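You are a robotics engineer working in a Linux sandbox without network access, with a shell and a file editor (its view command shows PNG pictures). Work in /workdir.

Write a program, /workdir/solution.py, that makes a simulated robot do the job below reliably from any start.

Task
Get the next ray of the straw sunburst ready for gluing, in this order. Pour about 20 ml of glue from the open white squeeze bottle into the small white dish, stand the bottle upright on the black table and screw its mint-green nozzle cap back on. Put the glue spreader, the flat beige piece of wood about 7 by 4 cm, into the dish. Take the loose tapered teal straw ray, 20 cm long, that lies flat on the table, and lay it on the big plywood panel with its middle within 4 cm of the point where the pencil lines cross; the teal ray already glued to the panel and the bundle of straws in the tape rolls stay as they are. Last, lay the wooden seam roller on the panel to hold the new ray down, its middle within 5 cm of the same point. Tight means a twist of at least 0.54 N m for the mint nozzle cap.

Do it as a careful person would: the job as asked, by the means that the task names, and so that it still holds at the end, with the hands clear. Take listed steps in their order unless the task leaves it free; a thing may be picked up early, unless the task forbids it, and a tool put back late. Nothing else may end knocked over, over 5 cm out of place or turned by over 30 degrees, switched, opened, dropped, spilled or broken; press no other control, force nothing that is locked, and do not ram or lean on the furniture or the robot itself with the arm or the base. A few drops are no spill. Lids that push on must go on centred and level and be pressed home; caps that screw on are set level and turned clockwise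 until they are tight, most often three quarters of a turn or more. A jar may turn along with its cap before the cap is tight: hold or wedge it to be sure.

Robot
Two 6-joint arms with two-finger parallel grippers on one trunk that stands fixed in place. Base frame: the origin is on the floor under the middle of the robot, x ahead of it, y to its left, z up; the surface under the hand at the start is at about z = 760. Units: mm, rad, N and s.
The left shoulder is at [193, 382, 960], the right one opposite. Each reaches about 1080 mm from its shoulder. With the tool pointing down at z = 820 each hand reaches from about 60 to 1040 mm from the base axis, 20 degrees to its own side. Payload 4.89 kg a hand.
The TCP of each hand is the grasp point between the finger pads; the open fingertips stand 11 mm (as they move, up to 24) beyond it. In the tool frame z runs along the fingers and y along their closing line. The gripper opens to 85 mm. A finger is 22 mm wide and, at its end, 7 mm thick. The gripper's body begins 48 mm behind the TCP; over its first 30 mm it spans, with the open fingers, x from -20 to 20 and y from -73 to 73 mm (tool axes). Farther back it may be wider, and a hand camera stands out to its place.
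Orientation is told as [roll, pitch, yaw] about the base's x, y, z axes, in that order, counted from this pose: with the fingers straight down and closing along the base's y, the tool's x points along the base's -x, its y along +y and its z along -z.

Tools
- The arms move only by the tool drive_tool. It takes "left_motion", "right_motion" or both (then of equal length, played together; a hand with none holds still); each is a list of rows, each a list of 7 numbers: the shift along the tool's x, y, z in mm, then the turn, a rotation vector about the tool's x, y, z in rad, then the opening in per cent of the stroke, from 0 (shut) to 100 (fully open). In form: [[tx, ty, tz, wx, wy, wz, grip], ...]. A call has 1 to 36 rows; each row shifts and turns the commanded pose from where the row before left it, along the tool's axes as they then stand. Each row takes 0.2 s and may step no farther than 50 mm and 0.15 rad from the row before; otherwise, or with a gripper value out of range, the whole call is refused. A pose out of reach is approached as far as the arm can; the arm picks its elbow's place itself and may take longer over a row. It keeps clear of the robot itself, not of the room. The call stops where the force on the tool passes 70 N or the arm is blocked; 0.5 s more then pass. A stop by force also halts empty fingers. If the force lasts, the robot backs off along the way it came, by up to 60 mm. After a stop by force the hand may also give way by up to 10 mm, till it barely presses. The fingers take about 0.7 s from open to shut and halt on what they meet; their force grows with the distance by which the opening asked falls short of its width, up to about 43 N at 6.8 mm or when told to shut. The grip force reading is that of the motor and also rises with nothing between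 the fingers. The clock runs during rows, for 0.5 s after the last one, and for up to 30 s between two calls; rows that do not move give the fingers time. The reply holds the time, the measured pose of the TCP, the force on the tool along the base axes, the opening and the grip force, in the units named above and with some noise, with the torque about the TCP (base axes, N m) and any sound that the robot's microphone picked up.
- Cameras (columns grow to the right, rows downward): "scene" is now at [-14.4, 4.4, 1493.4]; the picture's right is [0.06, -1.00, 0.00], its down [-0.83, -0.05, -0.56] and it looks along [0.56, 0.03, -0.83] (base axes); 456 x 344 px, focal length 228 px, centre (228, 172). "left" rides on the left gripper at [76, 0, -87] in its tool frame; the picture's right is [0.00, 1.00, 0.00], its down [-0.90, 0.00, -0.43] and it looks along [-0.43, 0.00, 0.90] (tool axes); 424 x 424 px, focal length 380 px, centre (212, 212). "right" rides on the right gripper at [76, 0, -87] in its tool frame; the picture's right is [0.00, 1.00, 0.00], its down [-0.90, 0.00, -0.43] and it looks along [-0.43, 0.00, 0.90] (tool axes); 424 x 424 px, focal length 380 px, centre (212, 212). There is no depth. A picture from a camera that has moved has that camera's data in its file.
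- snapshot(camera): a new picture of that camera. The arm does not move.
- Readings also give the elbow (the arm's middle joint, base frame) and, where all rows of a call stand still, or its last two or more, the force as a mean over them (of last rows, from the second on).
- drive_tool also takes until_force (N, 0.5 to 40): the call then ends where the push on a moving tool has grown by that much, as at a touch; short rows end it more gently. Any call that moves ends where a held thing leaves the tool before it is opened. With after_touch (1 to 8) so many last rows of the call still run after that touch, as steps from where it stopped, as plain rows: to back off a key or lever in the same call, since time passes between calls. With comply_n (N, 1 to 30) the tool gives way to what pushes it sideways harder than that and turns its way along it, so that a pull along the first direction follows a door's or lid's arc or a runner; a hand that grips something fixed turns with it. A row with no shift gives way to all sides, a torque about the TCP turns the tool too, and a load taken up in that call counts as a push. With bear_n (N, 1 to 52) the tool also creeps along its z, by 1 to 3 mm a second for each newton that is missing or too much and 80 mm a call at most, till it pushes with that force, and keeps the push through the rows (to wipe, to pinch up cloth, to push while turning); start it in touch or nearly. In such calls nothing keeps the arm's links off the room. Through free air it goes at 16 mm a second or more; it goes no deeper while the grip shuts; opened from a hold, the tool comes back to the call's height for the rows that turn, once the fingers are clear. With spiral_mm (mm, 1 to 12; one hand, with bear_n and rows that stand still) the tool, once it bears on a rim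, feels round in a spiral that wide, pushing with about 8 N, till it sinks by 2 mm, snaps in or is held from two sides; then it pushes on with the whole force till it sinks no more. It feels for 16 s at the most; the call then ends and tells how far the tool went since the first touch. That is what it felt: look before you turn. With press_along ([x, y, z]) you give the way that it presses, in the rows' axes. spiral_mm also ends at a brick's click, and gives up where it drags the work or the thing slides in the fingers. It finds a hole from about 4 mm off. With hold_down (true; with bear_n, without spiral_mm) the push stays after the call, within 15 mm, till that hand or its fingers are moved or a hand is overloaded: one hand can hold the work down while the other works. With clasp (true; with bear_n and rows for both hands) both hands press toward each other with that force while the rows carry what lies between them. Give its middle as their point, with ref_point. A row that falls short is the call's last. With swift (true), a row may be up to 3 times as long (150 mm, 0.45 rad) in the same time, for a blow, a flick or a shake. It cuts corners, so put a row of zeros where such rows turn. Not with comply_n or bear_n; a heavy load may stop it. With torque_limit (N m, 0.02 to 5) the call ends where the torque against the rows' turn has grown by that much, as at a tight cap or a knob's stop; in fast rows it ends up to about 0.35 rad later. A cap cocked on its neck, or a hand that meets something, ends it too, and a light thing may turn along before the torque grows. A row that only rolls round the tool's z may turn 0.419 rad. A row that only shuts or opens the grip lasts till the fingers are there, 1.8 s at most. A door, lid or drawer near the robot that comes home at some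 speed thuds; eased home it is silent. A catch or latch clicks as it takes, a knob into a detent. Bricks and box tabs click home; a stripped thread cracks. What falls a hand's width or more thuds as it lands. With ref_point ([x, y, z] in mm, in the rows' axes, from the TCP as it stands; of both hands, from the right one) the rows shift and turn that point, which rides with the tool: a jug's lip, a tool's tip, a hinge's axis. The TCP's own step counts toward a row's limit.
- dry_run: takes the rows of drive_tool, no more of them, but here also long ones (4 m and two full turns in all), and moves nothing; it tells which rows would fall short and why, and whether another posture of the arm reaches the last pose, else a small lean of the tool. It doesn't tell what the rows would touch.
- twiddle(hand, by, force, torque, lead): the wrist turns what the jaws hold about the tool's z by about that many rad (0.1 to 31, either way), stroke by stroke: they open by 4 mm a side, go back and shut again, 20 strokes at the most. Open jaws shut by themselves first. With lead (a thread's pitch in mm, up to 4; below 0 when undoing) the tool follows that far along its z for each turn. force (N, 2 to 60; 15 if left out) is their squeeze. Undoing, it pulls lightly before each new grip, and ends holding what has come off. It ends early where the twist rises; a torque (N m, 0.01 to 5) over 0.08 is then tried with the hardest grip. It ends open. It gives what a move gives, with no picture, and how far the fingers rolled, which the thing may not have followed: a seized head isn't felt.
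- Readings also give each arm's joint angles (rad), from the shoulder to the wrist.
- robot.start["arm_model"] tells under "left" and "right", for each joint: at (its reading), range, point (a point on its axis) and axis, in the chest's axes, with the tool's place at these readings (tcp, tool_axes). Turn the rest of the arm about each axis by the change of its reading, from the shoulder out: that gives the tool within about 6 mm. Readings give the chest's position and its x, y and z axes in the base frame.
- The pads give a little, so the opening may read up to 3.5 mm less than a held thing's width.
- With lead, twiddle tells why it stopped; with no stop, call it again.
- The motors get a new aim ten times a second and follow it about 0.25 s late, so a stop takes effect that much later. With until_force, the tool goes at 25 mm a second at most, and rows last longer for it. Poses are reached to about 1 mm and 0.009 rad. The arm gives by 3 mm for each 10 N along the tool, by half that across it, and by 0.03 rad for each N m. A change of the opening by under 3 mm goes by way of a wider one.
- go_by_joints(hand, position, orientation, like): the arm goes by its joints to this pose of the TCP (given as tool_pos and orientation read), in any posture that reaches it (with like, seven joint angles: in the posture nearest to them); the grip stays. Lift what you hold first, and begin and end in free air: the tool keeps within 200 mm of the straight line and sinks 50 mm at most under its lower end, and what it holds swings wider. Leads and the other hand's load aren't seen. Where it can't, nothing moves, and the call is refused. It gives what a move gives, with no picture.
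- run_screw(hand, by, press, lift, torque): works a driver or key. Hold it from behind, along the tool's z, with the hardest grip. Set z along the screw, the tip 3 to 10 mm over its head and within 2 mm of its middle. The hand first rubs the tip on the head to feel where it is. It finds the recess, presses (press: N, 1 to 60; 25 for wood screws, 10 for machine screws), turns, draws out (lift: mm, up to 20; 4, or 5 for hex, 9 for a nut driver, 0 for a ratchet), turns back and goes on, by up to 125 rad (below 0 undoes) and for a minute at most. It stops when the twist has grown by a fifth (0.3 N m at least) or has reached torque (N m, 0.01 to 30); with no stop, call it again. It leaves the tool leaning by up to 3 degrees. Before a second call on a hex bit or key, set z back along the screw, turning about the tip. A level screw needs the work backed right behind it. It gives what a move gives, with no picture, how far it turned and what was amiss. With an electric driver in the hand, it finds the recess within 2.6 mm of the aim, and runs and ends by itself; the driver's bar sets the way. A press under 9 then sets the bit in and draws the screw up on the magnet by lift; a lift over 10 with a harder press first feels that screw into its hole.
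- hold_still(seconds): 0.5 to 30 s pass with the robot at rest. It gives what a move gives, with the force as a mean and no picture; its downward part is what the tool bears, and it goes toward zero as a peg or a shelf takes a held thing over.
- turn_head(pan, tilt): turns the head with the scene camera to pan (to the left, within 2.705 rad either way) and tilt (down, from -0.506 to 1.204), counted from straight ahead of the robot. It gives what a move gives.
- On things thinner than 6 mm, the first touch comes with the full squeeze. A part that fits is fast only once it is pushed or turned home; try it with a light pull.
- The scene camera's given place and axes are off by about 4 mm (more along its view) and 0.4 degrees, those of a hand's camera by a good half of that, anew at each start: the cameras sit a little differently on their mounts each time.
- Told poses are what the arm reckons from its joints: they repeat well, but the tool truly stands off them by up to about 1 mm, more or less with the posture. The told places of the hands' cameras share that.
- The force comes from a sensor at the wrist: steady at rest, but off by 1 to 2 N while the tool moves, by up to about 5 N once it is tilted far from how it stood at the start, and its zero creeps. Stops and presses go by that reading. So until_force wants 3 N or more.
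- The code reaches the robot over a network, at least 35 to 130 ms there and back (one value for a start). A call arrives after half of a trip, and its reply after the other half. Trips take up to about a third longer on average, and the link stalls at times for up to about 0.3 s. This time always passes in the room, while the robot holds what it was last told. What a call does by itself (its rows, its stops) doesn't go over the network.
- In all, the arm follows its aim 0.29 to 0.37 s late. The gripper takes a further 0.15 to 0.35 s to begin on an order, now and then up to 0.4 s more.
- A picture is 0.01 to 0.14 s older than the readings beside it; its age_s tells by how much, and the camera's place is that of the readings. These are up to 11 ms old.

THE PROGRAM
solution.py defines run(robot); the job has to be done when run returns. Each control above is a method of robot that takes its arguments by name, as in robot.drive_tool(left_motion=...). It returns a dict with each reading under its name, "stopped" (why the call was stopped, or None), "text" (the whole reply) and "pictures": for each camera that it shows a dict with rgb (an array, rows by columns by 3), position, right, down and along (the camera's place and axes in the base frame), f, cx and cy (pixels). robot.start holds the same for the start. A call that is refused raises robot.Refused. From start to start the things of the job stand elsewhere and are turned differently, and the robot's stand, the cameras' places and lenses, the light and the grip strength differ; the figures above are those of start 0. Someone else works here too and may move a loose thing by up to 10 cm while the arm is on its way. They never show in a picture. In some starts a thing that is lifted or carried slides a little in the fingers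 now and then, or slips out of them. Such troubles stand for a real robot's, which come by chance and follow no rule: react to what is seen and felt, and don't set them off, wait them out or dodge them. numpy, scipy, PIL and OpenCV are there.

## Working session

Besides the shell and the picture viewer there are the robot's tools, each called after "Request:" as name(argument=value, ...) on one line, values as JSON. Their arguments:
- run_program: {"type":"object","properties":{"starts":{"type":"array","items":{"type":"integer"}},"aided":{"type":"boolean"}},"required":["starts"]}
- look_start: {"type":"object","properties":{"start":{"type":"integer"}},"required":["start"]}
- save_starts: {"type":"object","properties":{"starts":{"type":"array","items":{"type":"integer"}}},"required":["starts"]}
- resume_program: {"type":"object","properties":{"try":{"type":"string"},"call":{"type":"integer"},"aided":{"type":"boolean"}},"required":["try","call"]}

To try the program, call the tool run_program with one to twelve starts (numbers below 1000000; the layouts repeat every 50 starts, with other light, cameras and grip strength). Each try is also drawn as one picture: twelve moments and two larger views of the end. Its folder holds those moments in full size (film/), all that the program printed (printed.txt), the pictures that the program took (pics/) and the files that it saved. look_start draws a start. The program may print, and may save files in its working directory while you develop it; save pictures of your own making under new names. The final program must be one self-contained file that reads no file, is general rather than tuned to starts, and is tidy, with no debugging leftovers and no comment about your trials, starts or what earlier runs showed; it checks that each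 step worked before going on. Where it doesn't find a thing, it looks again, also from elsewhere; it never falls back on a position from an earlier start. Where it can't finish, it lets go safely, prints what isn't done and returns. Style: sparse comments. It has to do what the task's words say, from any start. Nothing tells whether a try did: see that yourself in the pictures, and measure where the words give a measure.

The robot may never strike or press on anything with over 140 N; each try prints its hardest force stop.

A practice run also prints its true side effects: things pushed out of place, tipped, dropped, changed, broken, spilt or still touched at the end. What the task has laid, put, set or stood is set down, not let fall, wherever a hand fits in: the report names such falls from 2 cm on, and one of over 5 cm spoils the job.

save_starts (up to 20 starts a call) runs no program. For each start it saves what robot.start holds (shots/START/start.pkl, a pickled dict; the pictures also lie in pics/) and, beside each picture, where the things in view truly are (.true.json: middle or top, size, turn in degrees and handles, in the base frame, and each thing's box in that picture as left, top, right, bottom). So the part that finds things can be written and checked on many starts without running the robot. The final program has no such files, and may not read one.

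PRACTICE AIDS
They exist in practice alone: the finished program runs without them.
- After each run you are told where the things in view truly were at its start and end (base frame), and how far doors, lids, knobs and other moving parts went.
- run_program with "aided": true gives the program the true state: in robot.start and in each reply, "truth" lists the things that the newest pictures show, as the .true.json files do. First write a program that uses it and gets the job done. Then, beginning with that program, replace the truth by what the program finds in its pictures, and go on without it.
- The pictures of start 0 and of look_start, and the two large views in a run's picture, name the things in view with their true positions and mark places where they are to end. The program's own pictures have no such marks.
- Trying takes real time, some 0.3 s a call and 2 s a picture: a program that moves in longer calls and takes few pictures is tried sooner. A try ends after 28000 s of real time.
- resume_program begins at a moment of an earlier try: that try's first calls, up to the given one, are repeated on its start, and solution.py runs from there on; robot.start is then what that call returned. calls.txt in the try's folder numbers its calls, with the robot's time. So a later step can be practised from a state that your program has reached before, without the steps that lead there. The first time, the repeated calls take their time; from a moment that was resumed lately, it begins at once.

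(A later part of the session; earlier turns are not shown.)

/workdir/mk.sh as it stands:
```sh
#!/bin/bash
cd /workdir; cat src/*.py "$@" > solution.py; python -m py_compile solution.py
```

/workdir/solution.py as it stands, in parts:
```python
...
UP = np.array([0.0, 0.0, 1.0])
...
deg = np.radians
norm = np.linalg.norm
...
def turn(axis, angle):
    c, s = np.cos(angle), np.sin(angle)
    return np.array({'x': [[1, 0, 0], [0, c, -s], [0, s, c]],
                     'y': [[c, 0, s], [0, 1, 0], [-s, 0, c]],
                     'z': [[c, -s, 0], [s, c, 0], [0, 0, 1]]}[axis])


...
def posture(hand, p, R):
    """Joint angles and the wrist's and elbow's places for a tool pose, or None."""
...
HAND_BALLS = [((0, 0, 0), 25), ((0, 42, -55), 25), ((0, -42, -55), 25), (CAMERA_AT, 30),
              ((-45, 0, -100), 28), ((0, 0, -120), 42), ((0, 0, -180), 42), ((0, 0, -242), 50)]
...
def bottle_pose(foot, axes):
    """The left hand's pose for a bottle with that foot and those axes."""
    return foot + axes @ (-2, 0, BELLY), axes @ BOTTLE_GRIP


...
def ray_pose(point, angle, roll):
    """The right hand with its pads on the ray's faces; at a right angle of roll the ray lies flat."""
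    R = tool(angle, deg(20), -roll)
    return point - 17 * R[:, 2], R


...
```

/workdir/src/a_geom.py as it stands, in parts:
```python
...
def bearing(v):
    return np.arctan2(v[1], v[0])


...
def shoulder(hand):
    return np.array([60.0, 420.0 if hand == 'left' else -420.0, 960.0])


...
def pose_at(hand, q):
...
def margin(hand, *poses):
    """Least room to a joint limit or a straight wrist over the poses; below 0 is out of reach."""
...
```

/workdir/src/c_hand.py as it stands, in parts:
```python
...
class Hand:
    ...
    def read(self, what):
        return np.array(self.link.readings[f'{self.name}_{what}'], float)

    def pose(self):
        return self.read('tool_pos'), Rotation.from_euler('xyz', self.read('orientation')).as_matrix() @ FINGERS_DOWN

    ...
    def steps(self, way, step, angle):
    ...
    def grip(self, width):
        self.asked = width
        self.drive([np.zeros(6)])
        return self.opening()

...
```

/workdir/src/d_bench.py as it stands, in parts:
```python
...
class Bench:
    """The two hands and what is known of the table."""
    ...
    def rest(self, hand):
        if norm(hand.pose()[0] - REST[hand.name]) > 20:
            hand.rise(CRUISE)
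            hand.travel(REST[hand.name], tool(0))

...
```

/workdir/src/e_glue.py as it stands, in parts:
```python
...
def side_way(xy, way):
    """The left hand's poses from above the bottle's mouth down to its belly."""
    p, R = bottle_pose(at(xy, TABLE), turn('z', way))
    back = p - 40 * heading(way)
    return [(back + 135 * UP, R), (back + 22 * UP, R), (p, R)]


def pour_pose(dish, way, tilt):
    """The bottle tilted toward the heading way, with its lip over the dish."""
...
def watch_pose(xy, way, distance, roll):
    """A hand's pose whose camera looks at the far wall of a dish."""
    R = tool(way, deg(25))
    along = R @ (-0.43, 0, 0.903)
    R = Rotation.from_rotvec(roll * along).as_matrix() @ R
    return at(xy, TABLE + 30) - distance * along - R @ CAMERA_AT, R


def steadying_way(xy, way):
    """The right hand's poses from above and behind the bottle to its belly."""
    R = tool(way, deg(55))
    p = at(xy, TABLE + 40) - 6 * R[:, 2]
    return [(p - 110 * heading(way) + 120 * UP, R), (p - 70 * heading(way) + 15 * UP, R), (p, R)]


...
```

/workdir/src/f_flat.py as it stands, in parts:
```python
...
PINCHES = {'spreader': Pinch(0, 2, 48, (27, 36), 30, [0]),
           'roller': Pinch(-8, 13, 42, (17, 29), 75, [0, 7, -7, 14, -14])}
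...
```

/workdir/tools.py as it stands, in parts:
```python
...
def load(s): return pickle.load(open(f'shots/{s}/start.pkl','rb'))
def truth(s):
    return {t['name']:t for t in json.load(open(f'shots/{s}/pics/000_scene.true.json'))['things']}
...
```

Request:
resume_program(try="023_start112", call=32)

```text
start 112: the program ran to its end; ended at 102 s after 5 calls; force stops 0; side effects: glue bottle is still touched; picture: runs/024_start112/film.png
truly, at the start (base frame, mm): white glue bottle middle [565.0, 805.0, 833.0], turned 20.0 degrees; white glue dish middle [659.0, 629.0, 774.0], turned 98.0 degrees; black work table top [710.0, 250.0, 760.0], turned 90.0 degrees; veneer glue spreader middle [765.0, 610.0, 762.0], turned 129.0 degrees; cut teal ray middle [550.0, -80.0, 760.0], its own corners [[650.0, -84.0, 760.0], [450.0, -71.0, 760.0], [450.0, -80.0, 760.0], [650.0, -85.0, 760.0]], 100% lying open; pencilled plywood panel middle [649.0, 249.0, 765.0], turned 135.0 degrees; wooden seam roller middle [730.0, 59.0, 773.0], turned 135.0 degrees; veneer slip middle [534.0, 34.0, 760.0], turned 92.0 degrees; masking tape roll middle [800.0, -60.0, 886.0], turned 70.0 degrees; seam roller wheel middle [688.0, 8.0, 775.0], turned to -1.4 degrees (shut 0.0, open 360.0); long teal straw middle [827.0, -50.0, 884.0], its own corners [[773.0, -42.0, 760.0], [894.0, -67.0, 1001.0], [894.0, -59.0, 1001.0], [773.0, -34.0, 761.0]], 82% lying open; masking tape roll middle [801.0, -58.0, 850.0], turned -30.0 degrees; long teal straw middle [825.0, -82.0, 889.0], its own corners [[764.0, -70.0, 761.0], [899.0, -109.0, 1008.0], [902.0, -101.0, 1008.0], [767.0, -62.0, 760.0]], 91% lying open; long teal straw middle [834.0, -63.0, 892.0], its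 own corners [[764.0, -51.0, 760.0], [922.0, -87.0, 1011.0], [924.0, -79.0, 1011.0], [766.0, -43.0, 760.0]], 93% lying open; long teal straw middle [841.0, -75.0, 896.0], its own corners [[763.0, -60.0, 760.0], [947.0, -107.0, 1009.0], [950.0, -99.0, 1009.0], [765.0, -52.0, 760.0]], 100% lying open; masking tape roll middle [799.0, -62.0, 814.0], turned -130.0 degrees
truly, at the end (base frame, mm): white glue bottle middle [565.0, 805.0, 862.0], turned 21.0 degrees; white glue dish middle [659.0, 629.0, 774.0], turned 98.0 degrees; black work table top [710.0, 250.0, 760.0], turned 90.0 degrees; veneer glue spreader middle [765.0, 610.0, 762.0], turned 129.0 degrees; cut teal ray middle [550.0, -80.0, 760.0], its own corners [[650.0, -84.0, 760.0], [450.0, -71.0, 760.0], [450.0, -80.0, 760.0], [650.0, -85.0, 760.0]], 100% lying open; pencilled plywood panel middle [649.0, 249.0, 765.0], turned 135.0 degrees; wooden seam roller middle [730.0, 59.0, 773.0], turned 135.0 degrees; red glue brush middle [520.0, 725.0, 764.0], turned 6.0 degrees; press platen middle [535.0, 985.0, 858.0], slid to 0.0 (shut 0.0, open 58.0); rust straw coaster middle [775.0, 800.0, 765.0], turned 88.0 degrees; masking tape roll middle [606.0, 490.0, 814.0], turned -70.0 degrees; straw sliver middle [604.0, 489.0, 787.0], its own corners [[624.0, 456.0, 760.0], [582.0, 518.0, 817.0], [585.0, 520.0, 817.0], [627.0, 458.0, 760.0]], 100% lying open; masking tape roll middle [606.0, 489.0, 778.0], turned 160.0 degrees; mint nozzle cap middle [460.0, 470.0, 786.0], turned 90.0 degrees; smudged coaster blank middle [910.0, 850.0, 764.0], turned 88.0 degrees; plywood coaster blank middle [910.0, 720.0, 764.0], turned 93.0 degrees
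truly, parts that move: seam roller wheel turns from 0 (shut) to 360 (open) degrees: -1.4 at the start, -1.4 to -1.4 on the way, -1.4 at the end; press platen slides from 0 (shut) to 58 (open) mm: 0 at the start, 0 to 0 on the way, 0 at the end
[564.4 803.9 831.3] [-0.59  0.84  0.    1.98  3.68  2.36 -2.58]
{'stopped': None, 'text': "left hand would fall short: row 7, 8, 9, 10, 11, 12 (row 7: the arm would meet the robot's body; short by 32.0 mm and 0.0 rad; no clear posture reaches the last pose from here; it does with the tool turned by [0.175, -0.105, -0.157] rad about the base axes)", 'left hand would fall short': "row 7, 8, 9, 10, 11, 12 (row 7: the arm would meet the robot's body; short by 32.0 mm and 0.0 rad; no clear posture reaches the last pose from here; it does with the tool turned by [0.175, -0.105, -0.157] rad about the base axes)"}
[555.02 762.83 849.27] [-0.53  0.77  2.07  3.64  2.4  -2.53]
[545.64 721.75 867.25] [-0.47  0.7   2.14  3.59  2.44 -2.46]
[536.25 680.68 867.72] [-0.39  0.66  2.2   3.56  2.49 -2.38]
[526.87 639.6  868.2 ] [-0.31  0.63  2.25  3.49  2.53 -2.27]
[517.49 598.53 868.67] [-0.23  0.59  2.29  3.39  2.58 -2.15]
[508.11 557.45 869.15] [-0.14  0.54  2.33  3.24  2.61 -1.99]
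[498.73 516.38 869.62] [-0.04  0.49  2.34  3.04  2.64 -1.81]
[489.35 475.31 870.1 ] [ 0.06  0.44  2.34  2.81  2.65 -1.61]
[479.96 434.23 870.58] [ 0.16  0.39  2.31  2.56  2.65 -1.41]
[470.58 393.16 871.05] [ 0.25  0.37  2.26  2.32  2.63 -1.22]
[461.2  352.08 854.02] [ 0.35  0.41  2.21  2.17  2.59 -1.06]
[451.82 311.01 837.  ] [ 0.44  0.46  2.14  2.04  2.55 -0.92]
1.35 left hand would fall short: row 8, 9, 10, 11, 12 (row 8: the arm would meet the robot's body; short by 34.0 mm and 0.017 rad; no clear posture reaches the last pose from here; it does with the tool turned by [-0.035, -0.122, -0.227] rad about the base axes) [2.39 2.42 2.46 2.5  2.54 2.58 2.62 2.64 2.65 2.65 2.63 2.6 ]
1.2 left hand would fall short: row 9, 10, 11, 12 (row 9: the arm would meet the robot's body; short by 20.0 mm and 0.017 rad; another posture of the arm reaches the last pose) [2.38 2.4  2.43 2.46 2.5  2.54 2.58 2.61 2.64 2.65 2.65 2.64]
1.05 left hand would fall short: row 11, 12 (row 11: the arm would meet the robot's body; short by 31.0 mm and 0.035 rad; no clear posture reaches the last pose from here; it does with the tool turned by [0.209, -0.017, 0.157] rad about the base axes) [2.36 2.38 2.4  2.42 2.45 2.48 2.52 2.56 2.59 2.62 2.64 2.65]
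0.9 every row is in reach [2.35 2.35 2.36 2.37 2.39 2.42 2.45 2.48 2.52 2.56 2.59 2.61]
```

```bash
cd /workdir; ./mk.sh; cat > q1.py <<'EOF'
from solution import *
np.set_printoptions(suppress=True,precision=0,linewidth=200)
def dist(hand,p,R):
    q,(w1,kn,third)=posture(hand,p,R);el=3*third-2*kn
    line=np.linspace(kn,el,30)
    return np.array([norm(line-(p+R@np.array(o,float)),axis=1).min() for o,r in HAND_BALLS]+[100*q[4]])
p=np.array([564.4,803.9,831.3])
for hd,bad in ((1.48,7),(1.35,8),(1.2,9),(1.05,11),(.9,99)):
    goal=bottle_pose(np.array([452,313,795.]),turn('z',hd))
    way=[(p+(goal[0]-p)*t+35*UP*min(1,6*t,6-6*t),turn('z',(t-1)*(hd-1.52))@goal[1]) for t in np.linspace(0,1,13)[1:]]
    for k,w in enumerate(way,1):
        if bad-2<=k<=bad or k==12: print(hd,k,'BAD' if k>=bad else 'ok ',dist('left',*w))
for x in (410,460,510):
  for y in (-80,-180):
    for roll in (90,65,35):
        print('ray',x,y,roll,dist('right',*ray_pose(np.array([x-26.,y,760]),0.03,deg(roll))))
EOF
python3 q1.py
```

```text
1.48 5 ok  [178. 181. 110. 148. 136. 123. 133. 165. 258.]
1.48 6 ok  [175. 177. 107. 137. 138. 121. 132. 167. 261.]
1.48 7 BAD [172. 174. 106. 124. 142. 119. 131. 167. 264.]
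1.48 12 BAD [181. 161. 142.  71. 171. 125. 134. 167. 255.]
1.35 6 ok  [177. 180. 109. 146. 136. 123. 133. 165. 258.]
1.35 7 ok  [174. 177. 107. 136. 139. 121. 132. 167. 262.]
1.35 8 BAD [172. 174. 106. 124. 143. 119. 131. 167. 264.]
1.35 12 BAD [176. 163. 129.  77. 164. 121. 132. 167. 260.]
1.2 7 ok  [178. 181. 110. 147. 136. 123. 133. 164. 258.]
1.2 8 ok  [175. 178. 107. 138. 138. 121. 132. 166. 261.]
1.2 9 BAD [173. 175. 106. 128. 141. 119. 131. 167. 264.]
1.2 12 BAD [172. 167. 116.  93. 155. 119. 131. 167. 264.]
1.05 9 ok  [177. 179. 108. 143. 137. 122. 133. 164. 259.]
1.05 10 ok  [174. 177. 107. 135. 139. 120. 132. 166. 262.]
1.05 11 BAD [172. 174. 106. 125. 142. 119. 131. 167. 264.]
1.05 12 BAD [171. 172. 108. 115. 146. 118. 131. 167. 265.]
0.9 12 ok  [175. 177. 107. 135. 138. 121. 132. 164. 261.]
ray 410 -80 90 [182. 178. 121. 187. 109. 126. 135. 167. 254.]
ray 410 -80 65 [189. 189. 122. 175. 131. 131. 137. 167. 247.]
ray 410 -80 35 [216. 215. 147. 182. 162. 151. 147. 167. 223.]
ray 410 -180 90 [172. 170. 110. 176. 104. 119. 131. 167. 265.]
ray 410 -180 65 [180. 182. 112. 157. 132. 125. 134. 167. 256.]
ray 410 -180 35 [213. 212. 145. 167. 168. 149. 146. 167. 226.]
ray 460 -80 90 [175. 173. 114. 179. 106. 121. 132. 167. 261.]
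ray 460 -80 65 [184. 185. 116. 165. 131. 127. 135. 167. 252.]
ray 460 -80 35 [214. 213. 146. 175. 164. 150. 146. 167. 225.]
ray 460 -180 90 [165. 166. 103. 168. 102. 114. 129. 167. 272.]
ray 460 -180 65 [175. 178. 107. 145. 134. 121. 132. 167. 260.]
ray 460 -180 35 [213. 211. 145. 160. 171. 148. 146. 167. 226.]
ray 510 -80 90 [170. 169. 107. 172. 104. 117. 130. 167. 267.]
ray 510 -80 65 [179. 182. 111. 155. 133. 124. 134. 167. 257.]
ray 510 -80 35 [213. 212. 145. 169. 167. 149. 146. 167. 226.]
ray 510 -180 90 [161. 162.  97. 161. 101. 111. 127. 167. 278.]
ray 510 -180 65 [172. 175. 104. 134. 137. 119. 131. 167. 264.]
ray 510 -180 35 [212. 210. 146. 155. 174. 148. 146. 167. 226.]
```

```bash
cd /workdir; cat > t7.py <<'EOF'

def run(robot):
    import pickle
    rng=np.random.default_rng(1);U=rng.uniform
    b=Bench(robot)
    for h in b.hands.values(): b.rest(h)
    fam={
     'ray':('right',lambda:ray_pose(np.array([U(370,480),U(-290,20),763]),deg(U(-4,10)),deg(U(35,90)))),
     'ray2':('right',lambda:ray_pose(np.array([U(450,480),U(-290,-150),763]),deg(U(-4,10)),deg(U(50,85)))),
     'side+':('left',lambda:(lambda xy:side_way(xy,bearing(xy-shoulder('left')[:2])-deg(U(30,110)))[rng.integers(3)])(np.array([U(430,700),U(0,850)]))),
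     'side-':('left',lambda:(lambda xy:side_way(xy,bearing(xy-shoulder('left')[:2])+deg(U(30,110)))[rng.integers(3)])(np.array([U(430,700),U(200,850)]))),
     'pour':('left',lambda:pour_pose(np.array([U(600,880),U(500,720)]),deg(U(-70,30)),deg(U(0,100)))),
     'watch':('right',lambda:watch_pose(np.array([U(600,880),U(500,720)]),deg(rng.choice([60,75,90])),rng.choice([320,370,430,500]),U(-3.14,3.14))),
     'steady':('right',lambda:steadying_way(np.array([U(440,560),U(0,350)]),deg(U(0,110)))[rng.integers(3)]),
     'pinchL':('left',lambda:PINCHES['roller'].pose(np.array([U(500,1050),U(-100,700)]),U(0,6.28),0,deg(U(-36,36)),deg(U(-14,14)))),
     'pinchR':('right',lambda:PINCHES['roller'].pose(np.array([U(500,1050),U(-350,300)]),U(0,6.28),0,deg(U(-36,36)),deg(U(-14,14)))),
    }
    out=[]
    for name,(hn,f) in fam.items():
        h=b.hands[hn];n=0
        while n<70:
            p,R=f()
            if margin(hn,(p,R))<0.05: continue
            n+=1
            start,end=np.delete(h.read('joint angles'),2),posture(hn,p,R)[0]
            way=[pose_at(hn,start+(end-start)*k/14) for k in range(1,14)]+[(p,R)]
            rows=[[*map(float,s),100] for s in h.steps(way,500,3)]
            try: t=robot.dry_run(**{hn+'_motion':rows})['text']
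            except robot.Refused as e: t='REF '+str(e)
            out.append((name,hn,p,R,way,t))
    pickle.dump(out,open('probe.pkl','wb'))
    print(len(out),sum('every row' not in o[-1] for o in out))
EOF
./mk.sh t7.py
```

```text
(no output)
```

Request:
run_program(starts=[0])

```text
start 0: the program ran to its end; ended at 68 s after 632 calls; force stops 0; side effects: none; picture: runs/025_start0/film.png
truly, at the start (base frame, mm): white glue bottle middle [491.0, 637.0, 833.0], turned 23.0 degrees; white glue dish middle [720.0, 650.0, 774.0], turned 90.0 degrees; black work table top [760.0, 250.0, 760.0], turned 90.0 degrees; veneer glue spreader middle [835.0, 563.0, 762.0], turned 73.0 degrees; cut teal ray middle [600.0, -80.0, 760.0], its own corners [[700.0, -84.0, 760.0], [500.0, -71.0, 760.0], [500.0, -80.0, 760.0], [700.0, -85.0, 760.0]], 100% lying open; pencilled plywood panel middle [699.0, 249.0, 765.0], turned 135.0 degrees; wooden seam roller middle [780.0, 59.0, 773.0], turned 135.0 degrees; veneer slip middle [584.0, 34.0, 760.0], turned 92.0 degrees; press platen middle [585.0, 985.0, 858.0], slid to 0.0 (shut 0.0, open 58.0); seam roller wheel middle [738.0, 8.0, 775.0], turned to -1.4 degrees (shut 0.0, open 360.0); small hammer middle [604.0, -205.0, 771.0], turned 28.0 degrees
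truly, at the end (base frame, mm): white glue bottle middle [491.0, 637.0, 833.0], turned 23.0 degrees; white glue dish middle [720.0, 650.0, 774.0], turned 90.0 degrees; black work table top [760.0, 250.0, 760.0], turned 90.0 degrees; veneer glue spreader middle [835.0, 563.0, 762.0], turned 73.0 degrees; cut teal ray middle [600.0, -80.0, 760.0], its own corners [[700.0, -84.0, 760.0], [500.0, -71.0, 760.0], [500.0, -80.0, 760.0], [700.0, -85.0, 760.0]], 100% lying open; pencilled plywood panel middle [699.0, 249.0, 765.0], turned 135.0 degrees; wooden seam roller middle [780.0, 59.0, 773.0], turned 135.0 degrees; mint nozzle cap middle [510.0, 470.0, 786.0], turned 90.0 degrees; masking tape roll middle [656.0, 490.0, 814.0], turned -70.0 degrees; red glue brush middle [570.0, 725.0, 764.0], turned 6.0 degrees
truly, parts that move: press platen slides from 0 (shut) to 58 (open) mm: 0 at the start, 0 to 0 on the way, 0 at the end; seam roller wheel turns from 0 (shut) to 360 (open) degrees: -1.4 at the start, -1.4 to -1.4 on the way, -1.4 at the end
630 83
```

```bash
cd /workdir; ./mk.sh; cat > q2.py <<'EOF'
from solution import *
import pickle,re
np.set_printoptions(suppress=True,precision=2,linewidth=200)
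out=pickle.load(open('runs/025_start0/probe.pkl','rb'))
def dist(hand,p,R):
    q,(w1,kn,third)=posture(hand,p,R);el=3*third-2*kn
    line=np.linspace(kn,el,30)
    return np.array([norm(line-(p+R@np.array(o,float)),axis=1).min() for o,r in HAND_BALLS]).round()
from collections import Counter
print(Counter((o[0],'every row' in o[-1]) for o in out))
for name,hn,p,R,way,t in out:
    d=dist(hn,p,R)
    if 'every row' not in t:
        rows=re.search(r'row ([\d, ]+)\(',t)
        rows=rows and [int(x) for x in rows.group(1).replace(',',' ').split()]
        why=re.search(r'\(row \d+: ([^;]*);',t)
        k=rows[0]-1 if rows else 0
        print(name,p.round(),'cam',d[3],'rows',rows and (rows[0],rows[-1]),why and why.group(1)[:32],'| first cam',dist(hn,*way[k])[3],posture(hn,*way[k])[0])
    elif d[3]<134: print('OK',name,p.round(),d)
EOF
python3 q2.py | cut -c1-170
```

```text
Counter({('side+', True): 70, ('pour', True): 70, ('watch', True): 70, ('pinchL', True): 70, ('pinchR', True): 70, ('steady', True): 67, ('side-', True): 60, ('ray', True
OK ray [ 423. -268.  770.] [166. 164. 106. 100. 147. 115. 129. 167.]
ray [ 446. -187.  763.] cam 159.0 rows (13, 14) the arm would meet the robot's b | first cam 160.0 [0.65 0.82 1.76 1.16 2.7  1.37]
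ray [ 456. -117.  767.] cam 152.0 rows (13, 14) the arm would meet the robot's b | first cam 154.0 [0.71 0.76 1.72 1.51 2.6  1.05]
ray [ 393. -273.  767.] cam 116.0 rows (12, 14) the arm would meet the robot's b | first cam 123.0 [0.48 0.53 2.25 2.16 2.63 0.63]
ray [ 456. -187.  768.] cam 142.0 rows (13, 14) the arm would meet the robot's b | first cam 144.0 [0.61 0.66 1.94 1.85 2.59 0.87]
OK ray [ 435. -203.  774.] [192. 191. 128. 131. 162. 134. 138. 167.]
OK ray [ 454. -260.  774.] [198. 192. 138. 120. 173. 138. 140. 167.]
OK ray [ 408. -275.  771.] [177. 177. 111. 124. 148. 122. 133. 167.]
ray [ 434. -142.  769.] cam 133.0 rows (13, 14) the arm would meet the robot's b | first cam 136.0 [0.71 0.66 1.96 1.95 2.61 0.79]
ray [ 404. -146.  771.] cam 146.0 rows (14, 14) the arm would meet the robot's b | first cam 146.0 [0.83 0.66 2.06 2.17 2.56 0.83]
ray [ 395. -178.  769.] cam 154.0 rows (14, 14) the arm would meet the robot's b | first cam 154.0 [0.8  0.69 2.04 1.94 2.59 1.02]
ray [469. -35. 767.] cam 154.0 rows (14, 14) the arm would meet the robot's b | first cam 154.0 [0.9  0.96 1.47 1.35 2.67 1.2 ]
OK ray [ 420. -232.  772.] [176. 174. 115. 110. 153. 122. 133. 167.]
ray [ 421. -178.  764.] cam 163.0 rows (13, 14) the arm would meet the robot's b | first cam 164.0 [0.69 0.79 1.79 1.24 2.64 1.32]
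ray [ 434. -158.  770.] cam 146.0 rows (14, 14) the arm would meet the robot's b | first cam 146.0 [0.77 0.7  1.99 2.06 2.58 0.88]
ray [456. -88. 769.] cam 142.0 rows (13, 14) the arm would meet the robot's b | first cam 144.0 [0.74 0.72 1.77 1.76 2.58 0.86]
ray [ 424. -156.  769.] cam 135.0 rows (13, 14) the arm would meet the robot's b | first cam 137.0 [0.7  0.63 2.01 2.   2.59 0.77]
ray [ 451. -196.  764.] cam 165.0 rows (14, 14) the arm would meet the robot's b | first cam 165.0 [0.71 0.93 1.7  1.14 2.72 1.51]
ray [ 367. -218.  769.] cam 138.0 rows (13, 14) the arm would meet the robot's b | first cam 140.0 [0.69 0.55 2.23 2.16 2.57 0.77]
ray [ 370. -221.  770.] cam 153.0 rows (14, 14) the arm would meet the robot's b | first cam 153.0 [0.76 0.62 2.19 2.09 2.57 0.97]
ray [ 456. -255.  764.] cam 153.0 rows (12, 14) the arm would meet the robot's b | first cam 156.0 [0.44 0.68 1.87 1.29 2.64 1.17]
ray2 [ 457. -262.  768.] cam 98.0 rows (13, 14) the arm would meet the robot's b | first cam 102.0 [0.51 0.66 2.19 2.44 2.72 0.49]
ray2 [ 443. -162.  765.] cam 143.0 rows (12, 14) the arm would meet the robot's b | first cam 147.0 [0.59 0.65 1.86 1.5  2.62 0.97]
ray2 [ 445. -140.  765.] cam 153.0 rows (13, 14) the arm would meet the robot's b | first cam 155.0 [0.71 0.79 1.74 1.35 2.66 1.19]
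ray2 [ 452. -199.  769.] cam 125.0 rows (13, 14) the arm would meet the robot's b | first cam 128.0 [0.6  0.63 2.06 2.14 2.61 0.68]
ray2 [ 455. -196.  769.] cam 107.0 rows (14, 14) the arm would meet the robot's b | first cam 107.0 [0.71 0.73 2.14 2.5  2.72 0.56]
ray2 [ 469. -267.  769.] cam 105.0 rows (13, 14) the arm would meet the robot's b | first cam 109.0 [0.48 0.65 2.16 2.37 2.68 0.52]
ray2 [ 462. -239.  765.] cam 135.0 rows (12, 14) the arm would meet the robot's b | first cam 140.0 [0.46 0.63 1.95 1.58 2.67 0.95]
OK ray2 [ 449. -260.  773.] [187. 181. 130. 107. 167. 130. 136. 167.]
OK ray2 [ 454. -270.  773.] [184. 180. 125. 111. 162. 128. 135. 167.]
ray2 [ 446. -264.  768.] cam 118.0 rows (13, 14) the arm would meet the robot's b | first cam 121.0 [0.51 0.62 2.16 2.22 2.66 0.66]
ray2 [ 468. -237.  766.] cam 131.0 rows (12, 14) the arm would meet the robot's b | first cam 136.0 [0.45 0.6  1.97 1.73 2.63 0.83]
ray2 [ 450. -188.  771.] cam 142.0 rows (14, 14) the arm would meet the robot's b | first cam 142.0 [0.68 0.66 2.05 2.23 2.55 0.77]
ray2 [ 458. -202.  769.] cam 126.0 rows (13, 14) the arm would meet the robot's b | first cam 129.0 [0.59 0.64 2.03 2.08 2.63 0.71]
ray2 [ 451. -165.  765.] cam 157.0 rows (13, 14) the arm would meet the robot's b | first cam 158.0 [0.66 0.78 1.76 1.37 2.63 1.18]
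ray2 [ 460. -233.  769.] cam 129.0 rows (13, 14) the arm would meet the robot's b | first cam 131.0 [0.53 0.62 2.07 2.13 2.6  0.7 ]
ray2 [ 472. -182.  770.] cam 140.0 rows (14, 14) the arm would meet the robot's b | first cam 140.0 [0.68 0.74 1.93 2.01 2.63 0.88]
ray2 [ 457. -186.  767.] cam 138.0 rows (13, 14) the arm would meet the robot's b | first cam 141.0 [0.62 0.68 1.93 1.8  2.63 0.9 ]
ray2 [ 449. -226.  770.] cam 117.0 rows (13, 14) the arm would meet the robot's b | first cam 121.0 [0.56 0.61 2.15 2.34 2.61 0.55]
ray2 [ 446. -140.  766.] cam 146.0 rows (13, 14) the arm would meet the robot's b | first cam 148.0 [0.71 0.75 1.8  1.53 2.66 1.06]
ray2 [ 453. -143.  765.] cam 148.0 rows (12, 14) the arm would meet the robot's b | first cam 151.0 [0.6  0.69 1.77 1.35 2.62 1.05]
ray2 [ 450. -208.  768.] cam 132.0 rows (13, 14) the arm would meet the robot's b | first cam 135.0 [0.6  0.65 2.02 1.96 2.63 0.81]
ray2 [ 451. -261.  768.] cam 109.0 rows (12, 14) the arm would meet the robot's b | first cam 117.0 [0.43 0.55 2.15 2.2  2.62 0.52]
ray2 [ 455. -138.  771.] cam 145.0 rows (14, 14) the arm would meet the robot's b | first cam 145.0 [0.76 0.72 1.93 2.08 2.56 0.84]
ray2 [ 469. -211.  771.] cam 130.0 rows (14, 14) the arm would meet the robot's b | first cam 130.0 [0.63 0.68 2.08 2.34 2.6  0.67]
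ray2 [ 471. -142.  771.] cam 132.0 rows (14, 14) the arm would meet the robot's b | first cam 132.0 [0.74 0.72 1.96 2.25 2.59 0.7 ]
ray2 [ 465. -245.  769.] cam 117.0 rows (13, 14) the arm would meet the robot's b | first cam 121.0 [0.52 0.64 2.1  2.21 2.65 0.63]
OK ray2 [ 454. -229.  772.] [177. 174. 118. 105. 157. 123. 133. 167.]
OK ray2 [ 463. -271.  772.] [177. 177. 113. 121. 150. 123. 133. 167.]
OK ray2 [ 472. -177.  773.] [184. 183. 121. 122. 157. 128. 135. 167.]
ray2 [ 464. -213.  767.] cam 128.0 rows (12, 14) the arm would meet the robot's b | first cam 134.0 [0.48 0.58 1.98 1.85 2.6  0.73]
ray2 [ 454. -204.  770.] cam 135.0 rows (14, 14) the arm would meet the robot's b | first cam 135.0 [0.67 0.69 2.06 2.18 2.63 0.8 ]
ray2 [ 460. -253.  770.] cam 117.0 rows (13, 14) the arm would meet the robot's b | first cam 121.0 [0.5  0.61 2.15 2.35 2.6  0.55]
ray2 [ 457. -164.  769.] cam 131.0 rows (13, 14) the arm would meet the robot's b | first cam 134.0 [0.65 0.66 1.95 1.97 2.62 0.77]
ray2 [ 471. -248.  770.] cam 124.0 rows (13, 14) the arm would meet the robot's b | first cam 127.0 [0.49 0.61 2.1  2.27 2.58 0.6 ]
OK ray2 [ 447. -200.  772.] [182. 182. 116. 129. 151. 126. 134. 167.]
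ray2 [ 465. -196.  765.] cam 143.0 rows (12, 14) the arm would meet the robot's b | first cam 147.0 [0.51 0.65 1.86 1.49 2.62 0.97]
ray2 [ 470. -243.  765.] cam 139.0 rows (12, 14) the arm would meet the robot's b | first cam 143.0 [0.44 0.63 1.92 1.56 2.64 0.95]
ray2 [ 449. -170.  770.] cam 143.0 rows (14, 14) the arm would meet the robot's b | first cam 143.0 [0.73 0.7  1.99 2.09 2.59 0.85]
ray2 [ 466. -219.  765.] cam 145.0 rows (12, 14) the arm would meet the robot's b | first cam 149.0 [0.48 0.65 1.87 1.45 2.63 1.02]
ray2 [ 450. -176.  767.] cam 121.0 rows (12, 14) the arm would meet the robot's b | first cam 127.0 [0.56 0.6  1.99 1.87 2.64 0.71]
ray2 [ 464. -176.  771.] cam 120.0 rows (14, 14) the arm would meet the robot's b | first cam 120.0 [0.7  0.7  2.09 2.48 2.62 0.56]
ray2 [ 461. -163.  765.] cam 134.0 rows (12, 14) the arm would meet the robot's b | first cam 139.0 [0.57 0.65 1.87 1.57 2.65 0.91]
ray2 [ 471. -262.  770.] cam 107.0 rows (14, 14) the arm would meet the robot's b | first cam 107.0 [0.57 0.72 2.18 2.52 2.72 0.56]
OK ray2 [ 471. -219.  773.] [187. 187. 121. 133. 155. 130. 136. 167.]
ray2 [ 453. -200.  766.] cam 145.0 rows (12, 14) the arm would meet the robot's b | first cam 149.0 [0.52 0.63 1.89 1.53 2.6  0.96]
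ray2 [ 449. -196.  765.] cam 134.0 rows (12, 14) the arm would meet the robot's b | first cam 139.0 [0.54 0.63 1.94 1.59 2.66 0.93]
OK ray2 [ 469. -257.  768.] [156. 154.  98.  88. 141. 107. 126. 167.]
ray2 [ 457. -271.  767.] cam 123.0 rows (12, 14) the arm would meet the robot's b | first cam 129.0 [0.4  0.57 2.07 1.93 2.63 0.71]
ray2 [ 447. -231.  767.] cam 135.0 rows (12, 14) the arm would meet the robot's b | first cam 140.0 [0.47 0.57 2.01 1.78 2.59 0.8 ]
OK ray2 [ 455. -264.  771.] [171. 171. 108. 112. 147. 118. 131. 167.]
ray2 [ 464. -231.  769.] cam 105.0 rows (13, 14) the arm would meet the robot's b | first cam 109.0 [0.55 0.65 2.13 2.38 2.67 0.51]
ray2 [ 470. -173.  769.] cam 134.0 rows (13, 14) the arm would meet the robot's b | first cam 136.0 [0.61 0.66 1.94 2.   2.58 0.74]
ray2 [ 459. -153.  770.] cam 151.0 rows (14, 14) the arm would meet the robot's b | first cam 151.0 [0.74 0.75 1.87 1.9  2.58 0.96]
ray2 [ 459. -215.  769.] cam 116.0 rows (13, 14) the arm would meet the robot's b | first cam 120.0 [0.57 0.63 2.1  2.26 2.63 0.59]
ray2 [ 456. -179.  768.] cam 141.0 rows (13, 14) the arm would meet the robot's b | first cam 143.0 [0.63 0.67 1.92 1.83 2.6  0.87]
ray2 [ 466. -256.  765.] cam 132.0 rows (11, 14) the arm would meet the robot's b | first cam 139.0 [0.34 0.52 1.97 1.6  2.59 0.79]
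ray2 [ 474. -135.  766.] cam 162.0 rows (14, 14) the arm would meet the robot's b | first cam 162.0 [0.76 0.91 1.61 1.34 2.65 1.29]
ray2 [ 471. -149.  767.] cam 131.0 rows (12, 14) the arm would meet the robot's b | first cam 136.0 [0.56 0.61 1.88 1.79 2.58 0.73]
ray2 [ 464. -196.  769.] cam 113.0 rows (13, 14) the arm would meet the robot's b | first cam 116.0 [0.6  0.65 2.07 2.28 2.64 0.56]
ray2 [ 449. -262.  767.] cam 86.0 rows (14, 14) the arm would meet the robot's b | first cam 86.0 [0.63 0.8  2.24 2.56 2.89 0.57]
ray2 [ 449. -160.  768.] cam 149.0 rows (13, 14) the arm would meet the robot's b | first cam 150.0 [0.66 0.69 1.86 1.71 2.58 0.95]
OK ray2 [ 455. -247.  773.] [184. 184. 119. 130. 154. 128. 135. 167.]
ray2 [ 447. -264.  766.] cam 135.0 rows (12, 14) the arm would meet the robot's b | first cam 140.0 [0.42 0.58 2.02 1.73 2.62 0.86]
ray2 [ 459. -257.  769.] cam 104.0 rows (13, 14) the arm would meet the robot's b | first cam 109.0 [0.51 0.64 2.18 2.41 2.68 0.51]
OK side- [412. 446. 824.] [182. 183. 114. 126. 136. 121. 122. 148.]
OK side- [484. 686. 937.] [171. 168. 112. 101. 152. 118. 131. 167.]
OK side- [604. 245. 937.] [172. 166. 117.  92. 156. 119. 131. 167.]
side- [606. 202. 802.] cam 136.0 rows (14, 14) the arm would meet the robot's b | first cam 136.0 [ 0.51  0.82  1.97  3.15  2.62 -1.98]
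OK side- [636. 657. 802.] [179. 162. 137.  72. 169. 124. 133. 167.]
OK side- [657. 723. 937.] [179. 161. 139.  71. 170. 124. 134. 167.]
OK side- [554. 627. 824.] [181. 161. 142.  71. 171. 125. 134. 167.]
OK side- [410. 333. 824.] [190. 185. 121. 124. 137. 120. 117. 141.]
side- [492. 249. 824.] cam 128.0 rows (14, 14) the arm would meet the robot's b | first cam 128.0 [ 0.54  0.65  2.3   3.2   2.64 -1.86]
OK side- [523. 801. 802.] [177. 162. 134.  74. 167. 123. 133. 167.]
OK side- [497. 186. 824.] [176. 162. 132.  75. 166. 122. 133. 167.]
OK side- [546. 544. 937.] [192. 161. 164.  77. 182. 134. 138. 167.]
OK side- [512. 463. 824.] [172. 167. 116.  93. 155. 119. 131. 167.]
side- [487. 585. 802.] cam 124.0 rows (14, 14) the arm would meet the robot's b | first cam 124.0 [-0.2   0.71  2.3   3.21  2.64 -1.8 ]
OK side- [653. 736. 802.] [181. 161. 144.  71. 172. 126. 134. 167.]
OK side- [689. 454. 802.] [173. 166. 119.  88. 158. 119. 131. 167.]
OK side- [609. 309. 937.] [188. 161. 156.  73. 178. 130. 137. 167.]
OK side- [483. 404. 802.] [188. 161. 156.  73. 178. 131. 137. 167.]
OK side- [489. 450. 802.] [181. 161. 142.  71. 171. 125. 134. 167.]
OK side- [486. 460. 937.] [193. 162. 165.  78. 182. 134. 139. 167.]
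OK side- [618. 816. 824.] [181. 161. 142.  71. 171. 125. 134. 167.]
side- [701. 818. 802.] cam 108.0 rows (14, 14) the arm would meet the robot's b | first cam 108.0 [-0.45  1.02  1.3   2.34  2.65 -1.59]
OK side- [604. 385. 937.] [178. 162. 136.  73. 168. 123. 133. 167.]
OK side- [468. 499. 802.] [178. 162. 137.  72. 169. 124. 133. 167.]
OK side- [662. 677. 824.] [178. 162. 135.  73. 167. 123. 133. 167.]
OK side- [508. 353. 802.] [171. 169. 111. 103. 151. 118. 131. 167.]
OK side- [634. 391. 824.] [175. 163. 127.  79. 163. 121. 132. 167.]
side- [666. 299. 937.] cam 135.0 rows (14, 14) the arm would meet the robot's b | first cam 135.0 [ 0.32  0.57  1.88  2.8   2.62 -1.97]
side- [578. 325. 937.] cam 114.0 rows (14, 14) the arm would meet the robot's b | first cam 114.0 [ 0.33  0.41  2.06  2.55  2.65 -1.66]
side- [619. 348. 824.] cam 134.0 rows (14, 14) the arm would meet the robot's b | first cam 134.0 [ 0.26  0.74  2.04  3.11  2.62 -1.95]
OK side- [691. 551. 802.] [184. 161. 149.  71. 175. 128. 135. 167.]
OK side- [607. 311. 824.] [173. 165. 122.  84. 160. 120. 132. 167.]
OK side- [589. 606. 824.] [187. 161. 154.  72. 177. 130. 136. 167.]
OK side- [625. 576. 824.] [191. 161. 161.  76. 180. 133. 138. 167.]
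OK side- [665. 209. 824.] [179. 161. 139.  71. 170. 124. 134. 167.]
side- [480. 476. 937.] cam 121.0 rows (14, 14) the arm would meet the robot's b | first cam 121.0 [ 0.06  0.24  2.38  2.79  2.64 -1.77]
side- [690. 647. 937.] cam 141.0 rows (14, 14) the arm would meet the robot's b | first cam 141.0 [-0.24  0.65  1.74  2.81  2.6  -2.05]
OK side- [670. 625. 802.] [180. 161. 141.  71. 171. 125. 134. 167.]
OK side- [549. 399. 824.] [180. 161. 141.  71. 170. 125. 134. 167.]
side- [689. 694. 824.] cam 143.0 rows (14, 14) the arm would meet the robot's b | first cam 143.0 [-0.3   0.89  1.69  3.03  2.6  -2.08]
steady [478. 325. 818.] cam 167.0 rows (14, 14) the arm would meet the other arm | first cam 167.0 [1.09 1.08 1.24 3.02 2.29 0.67]
steady [392. 319. 818.] cam 166.0 rows (14, 14) the arm would meet the other arm | first cam 166.0 [1.19 1.01 1.38 3.03 2.35 0.76]
steady [438. 341. 803.] cam 167.0 rows (14, 14) the arm would meet the other arm | first cam 167.0 [1.16 1.11 1.18 2.87 2.39 0.85]
OK pinchL [719. -74. 787.] [228. 199. 191. 113. 208. 159. 152. 167.]
OK pinchR [ 592. -341.  791.] [233. 184. 213. 127. 209. 163. 153. 167.]
OK pinchR [ 872. -166.  790.] [238. 197. 212. 125. 215. 167. 156. 167.]
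```

```bash
cd /workdir; cat > q3.py <<'EOF'
from solution import *
import pickle,re,glob,json
np.set_printoptions(suppress=True,precision=2,linewidth=200)
out=pickle.load(open('runs/025_start0/probe.pkl','rb'))
D=[]
for name,hn,p,R,way,t in out:
    if 'other arm' in t: continue
    rows=re.search(r'row ([\d, ]+)\(',t);rows=rows and [int(x) for x in rows.group(1).replace(',',' ').split()]
    for k,w in enumerate(way,1):
        bad=bool(rows) and k in rows
        f=posture(hn,*w)
        if f is None: continue
        q,(w1,kn,third)=f;el=3*third-2*kn
        if q[4]>2.3: D.append((bad,hn=='left',q,(np.linspace(kn,el,40)-w[0])@w[1],(np.linspace(kn,w1,12)-w[0])@w[1]))
y=np.array([d[0] for d in D]);print(len(D),y.sum())
print('lowest bad q5',np.sort([d[2][4] for d in D if d[0]])[:6])
F=np.array([d[3] for d in D]);W=np.array([d[4] for d in D])
res=[]
for nm,L in (('fore',F),('w1',W)):
  for x in range(-90,91,15):
    for yy in range(0,91,15):
      for z in range(-200,30,15):
        d=np.minimum(norm(L-(x,yy,z),axis=2).min(1),norm(L-(x,-yy,z),axis=2).min(1))
        o=np.argsort(d);err=(np.cumsum(~y[o])+y.sum()-np.cumsum(y[o]));k=err.argmin();res.append((err[k],nm,x,yy,z,d[o][k].round()))
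print(sorted(res)[:8])
import matplotlib;matplotlib.use('Agg');import matplotlib.pyplot as P
Q=np.array([d[2] for d in D]);f,a=P.subplots(1,2,figsize=(13,5))
for ax,j in zip(a,(3,5)): ax.scatter(Q[~y,j],Q[~y,4],c='g',s=8);ax.scatter(Q[y,j],Q[y,4],c='r',s=8);ax.set_xlabel('q%d'%(j+1))
P.savefig('tmp.png',dpi=80)
EOF
python3 q3.py; python3 - <<'EOF'
import sys;sys.path.insert(0,'/workdir')
from tools import *
from collections import defaultdict
g=defaultdict(list)
for s in range(50):
    t=truth(s); t=t if isinstance(t,dict) else {x['name']:x for x in t}
    c=t['cut teal ray']['centre'] if 'cut teal ray' in t else None
    g[tuple(c[:2]) if c is not None else None].append(s)
for k in g: print(k,g[k])
EOF
```

```text
808 152
lowest bad q5 [2.55 2.56 2.56 2.57 2.57 2.58]
[(np.int64(20), 'fore', 15, 90, -50, np.float64(87.0)), (np.int64(20), 'w1', 15, 90, -35, np.float64(101.0)), (np.int64(20), 'w1', 15, 90, -20, np.float64(116.0)), (np.int64(20), 'w1', 15, 90, -5, np.float64(130.0)), (np.int64(21), 'fore', 15, 90, -35, np.float64(101.0)), (np.int64(21), 'fore', 15, 90, -20, np.float64(114.0)), (np.int64(21), 'w1', 15, 90, 10, np.float64(143.0)), (np.int64(21), 'w1', 15, 90, 25, np.float64(158.0))]
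(600.0, -80.0) [0, 1, 6, 8, 17, 18, 37, 38]
(650.0, -80.0) [2, 13, 28]
(600.0, -180.0) [3, 16, 19, 21, 22, 23, 34, 43]
(600.0, -130.0) [4, 7, 9, 14, 15, 35, 45, 46, 48]
(550.0, -130.0) [5, 11, 29]
(550.0, -80.0) [10, 12, 20, 27, 41, 42, 44, 47]
(650.0, -180.0) [24, 26, 32, 39, 40]
(650.0, -130.0) [25, 33, 36]
(550.0, -180.0) [30, 31, 49]Traceback (most recent call last):
  File "/workdir/q3.py", line 26, in <module>
    import matplotlib;matplotlib.use('Agg');import matplotlib.pyplot as P
    ^^^^^^^^^^^^^^^^^
ModuleNotFoundError: No module named 'matplotlib'
```

```bash
cd /workdir; cat > t7.py <<'EOF'

def run(robot):
    import pickle
    rng=np.random.default_rng(1);U=rng.uniform
    b=Bench(robot)
    for h in b.hands.values(): b.rest(h)
    h=b.right;out=[]
    for op in (30,0):
      h.grip(op)
      for x in (374,424,474):
        for y in (-50,-80,-130,-180,-230,-280):
          for a in deg([-4,2,10]):
            point=np.array([x,y,760.]);p,R=ray_pose(point,a,deg(90));p0=p-70*R[:,2]+130*UP
            start,end=np.delete(h.read('joint angles'),2),posture('right',p0,R)[0]
            way=[pose_at('right',start+(end-start)*k/14) for k in range(1,14)]+[(p0,R),(p-70*R[:,2],R),(p,R)]
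            if op==0: way+=[ray_pose(point+6*UP,a,r) for r in deg([80,65,50,35,20,8])]
            rows=[[*map(float,s),op/.85] for s in h.steps(way,500,3)]
            t=robot.dry_run(right_motion=rows)['text']
            out.append((op,x,y,a,way,t))
    pickle.dump(out,open('probe.pkl','wb'))
    print(len(out),sum('every row' not in o[-1] for o in out))
EOF
./mk.sh t7.py
```

```text
(no output)
```

Request:
run_program(starts=[0], aided=true)

```text
start 0: the program ran to its end; ended at 21 s after 112 calls; force stops 0; side effects: none; picture: runs/026_start0/film.png
truly, at the start (base frame, mm): white glue bottle middle [491.0, 637.0, 833.0], turned 23.0 degrees; white glue dish middle [720.0, 650.0, 774.0], turned 90.0 degrees; black work table top [760.0, 250.0, 760.0], turned 90.0 degrees; veneer glue spreader middle [835.0, 563.0, 762.0], turned 73.0 degrees; cut teal ray middle [600.0, -80.0, 760.0], its own corners [[700.0, -84.0, 760.0], [500.0, -71.0, 760.0], [500.0, -80.0, 760.0], [700.0, -85.0, 760.0]], 100% lying open; pencilled plywood panel middle [699.0, 249.0, 765.0], turned 135.0 degrees; wooden seam roller middle [780.0, 59.0, 773.0], turned 135.0 degrees; veneer slip middle [584.0, 34.0, 760.0], turned 92.0 degrees; press platen middle [585.0, 985.0, 858.0], slid to 0.0 (shut 0.0, open 58.0); seam roller wheel middle [738.0, 8.0, 775.0], turned to -1.4 degrees (shut 0.0, open 360.0); small hammer middle [604.0, -205.0, 771.0], turned 28.0 degrees
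truly, at the end (base frame, mm): white glue bottle middle [491.0, 637.0, 833.0], turned 23.0 degrees; white glue dish middle [720.0, 650.0, 774.0], turned 90.0 degrees; black work table top [760.0, 250.0, 760.0], turned 90.0 degrees; veneer glue spreader middle [835.0, 563.0, 762.0], turned 73.0 degrees; cut teal ray middle [600.0, -80.0, 760.0], its own corners [[700.0, -84.0, 760.0], [500.0, -71.0, 760.0], [500.0, -80.0, 760.0], [700.0, -85.0, 760.0]], 100% lying open; pencilled plywood panel middle [699.0, 249.0, 765.0], turned 135.0 degrees; wooden seam roller middle [780.0, 59.0, 773.0], turned 135.0 degrees; mint nozzle cap middle [510.0, 470.0, 786.0], turned 90.0 degrees; masking tape roll middle [656.0, 490.0, 814.0], turned -70.0 degrees; red glue brush middle [570.0, 725.0, 764.0], turned 6.0 degrees
truly, parts that move: press platen slides from 0 (shut) to 58 (open) mm: 0 at the start, 0 to 0 on the way, 0 at the end; seam roller wheel turns from 0 (shut) to 360 (open) degrees: -1.4 at the start, -1.4 to -1.4 on the way, -1.4 at the end
108 26
```

```bash
cd /workdir; ./mk.sh; python3 - <<'EOF'
from solution import *
import pickle,re,glob
np.set_printoptions(suppress=True,precision=2,linewidth=200)
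out=pickle.load(open(sorted(glob.glob('runs/*/probe.pkl'))[-1],'rb'))
for op,x,y,a,way,t in out:
    if 'every row' not in t:
        rows=[int(v) for v in re.search(r'row ([\d, ]+)\(',t).group(1).replace(',',' ').split()]
        print(op,x,y,round(np.degrees(a)),rows,posture('right',*way[rows[0]-1])[0][3:])
print('max ok q5',max(posture('right',*w)[0][4] for o in out if 'every row' in o[-1] for w in o[4]))
EOF
```

```text
30 374 -50 2 [14, 15] [0.55 2.42 1.57]
30 374 -50 10 [14, 15] [0.62 2.52 1.57]
30 374 -80 10 [15, 16] [0.87 2.54 1.57]
30 374 -130 10 [15, 16] [0.98 2.58 1.57]
30 374 -180 10 [15, 16] [1.09 2.62 1.57]
30 374 -230 10 [15, 16] [1.19 2.67 1.57]
30 374 -280 10 [15, 16] [1.29 2.73 1.57]
30 424 -230 10 [16] [1.24 2.89 1.57]
30 424 -280 2 [16] [1.26 2.86 1.57]
30 424 -280 10 [15, 16] [1.25 2.82 1.57]
30 474 -180 10 [16] [1.09 2.89 1.57]
30 474 -230 2 [16] [1.11 2.84 1.57]
30 474 -230 10 [16] [1.18 2.97 1.57]
30 474 -280 2 [16] [1.19 2.92 1.57]
30 474 -280 10 [14, 15, 16] [0.94 2.9  1.57]
0 374 -50 2 [14, 15] [0.55 2.42 1.57]
0 374 -50 10 [14, 15] [0.62 2.52 1.57]
0 374 -80 10 [15, 16] [0.87 2.54 1.57]
0 374 -130 10 [15, 16] [0.98 2.58 1.57]
0 374 -180 10 [15, 16] [1.09 2.62 1.57]
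0 374 -230 10 [15, 16] [1.19 2.67 1.57]
0 374 -280 10 [15, 16, 17, 22] [1.29 2.73 1.57]
0 424 -280 10 [16, 17, 18, 19, 20, 21, 22] [1.33 2.98 1.57]
0 474 -230 10 [16, 17, 18, 19, 20, 21, 22] [1.18 2.97 1.57]
0 474 -280 2 [17, 18, 19, 20, 21, 22] [1.96 2.88 0.97]
0 474 -280 10 [16, 17, 18, 19, 20, 21, 22] [1.27 3.05 1.57]
max ok q5 2.8947818440864626
```

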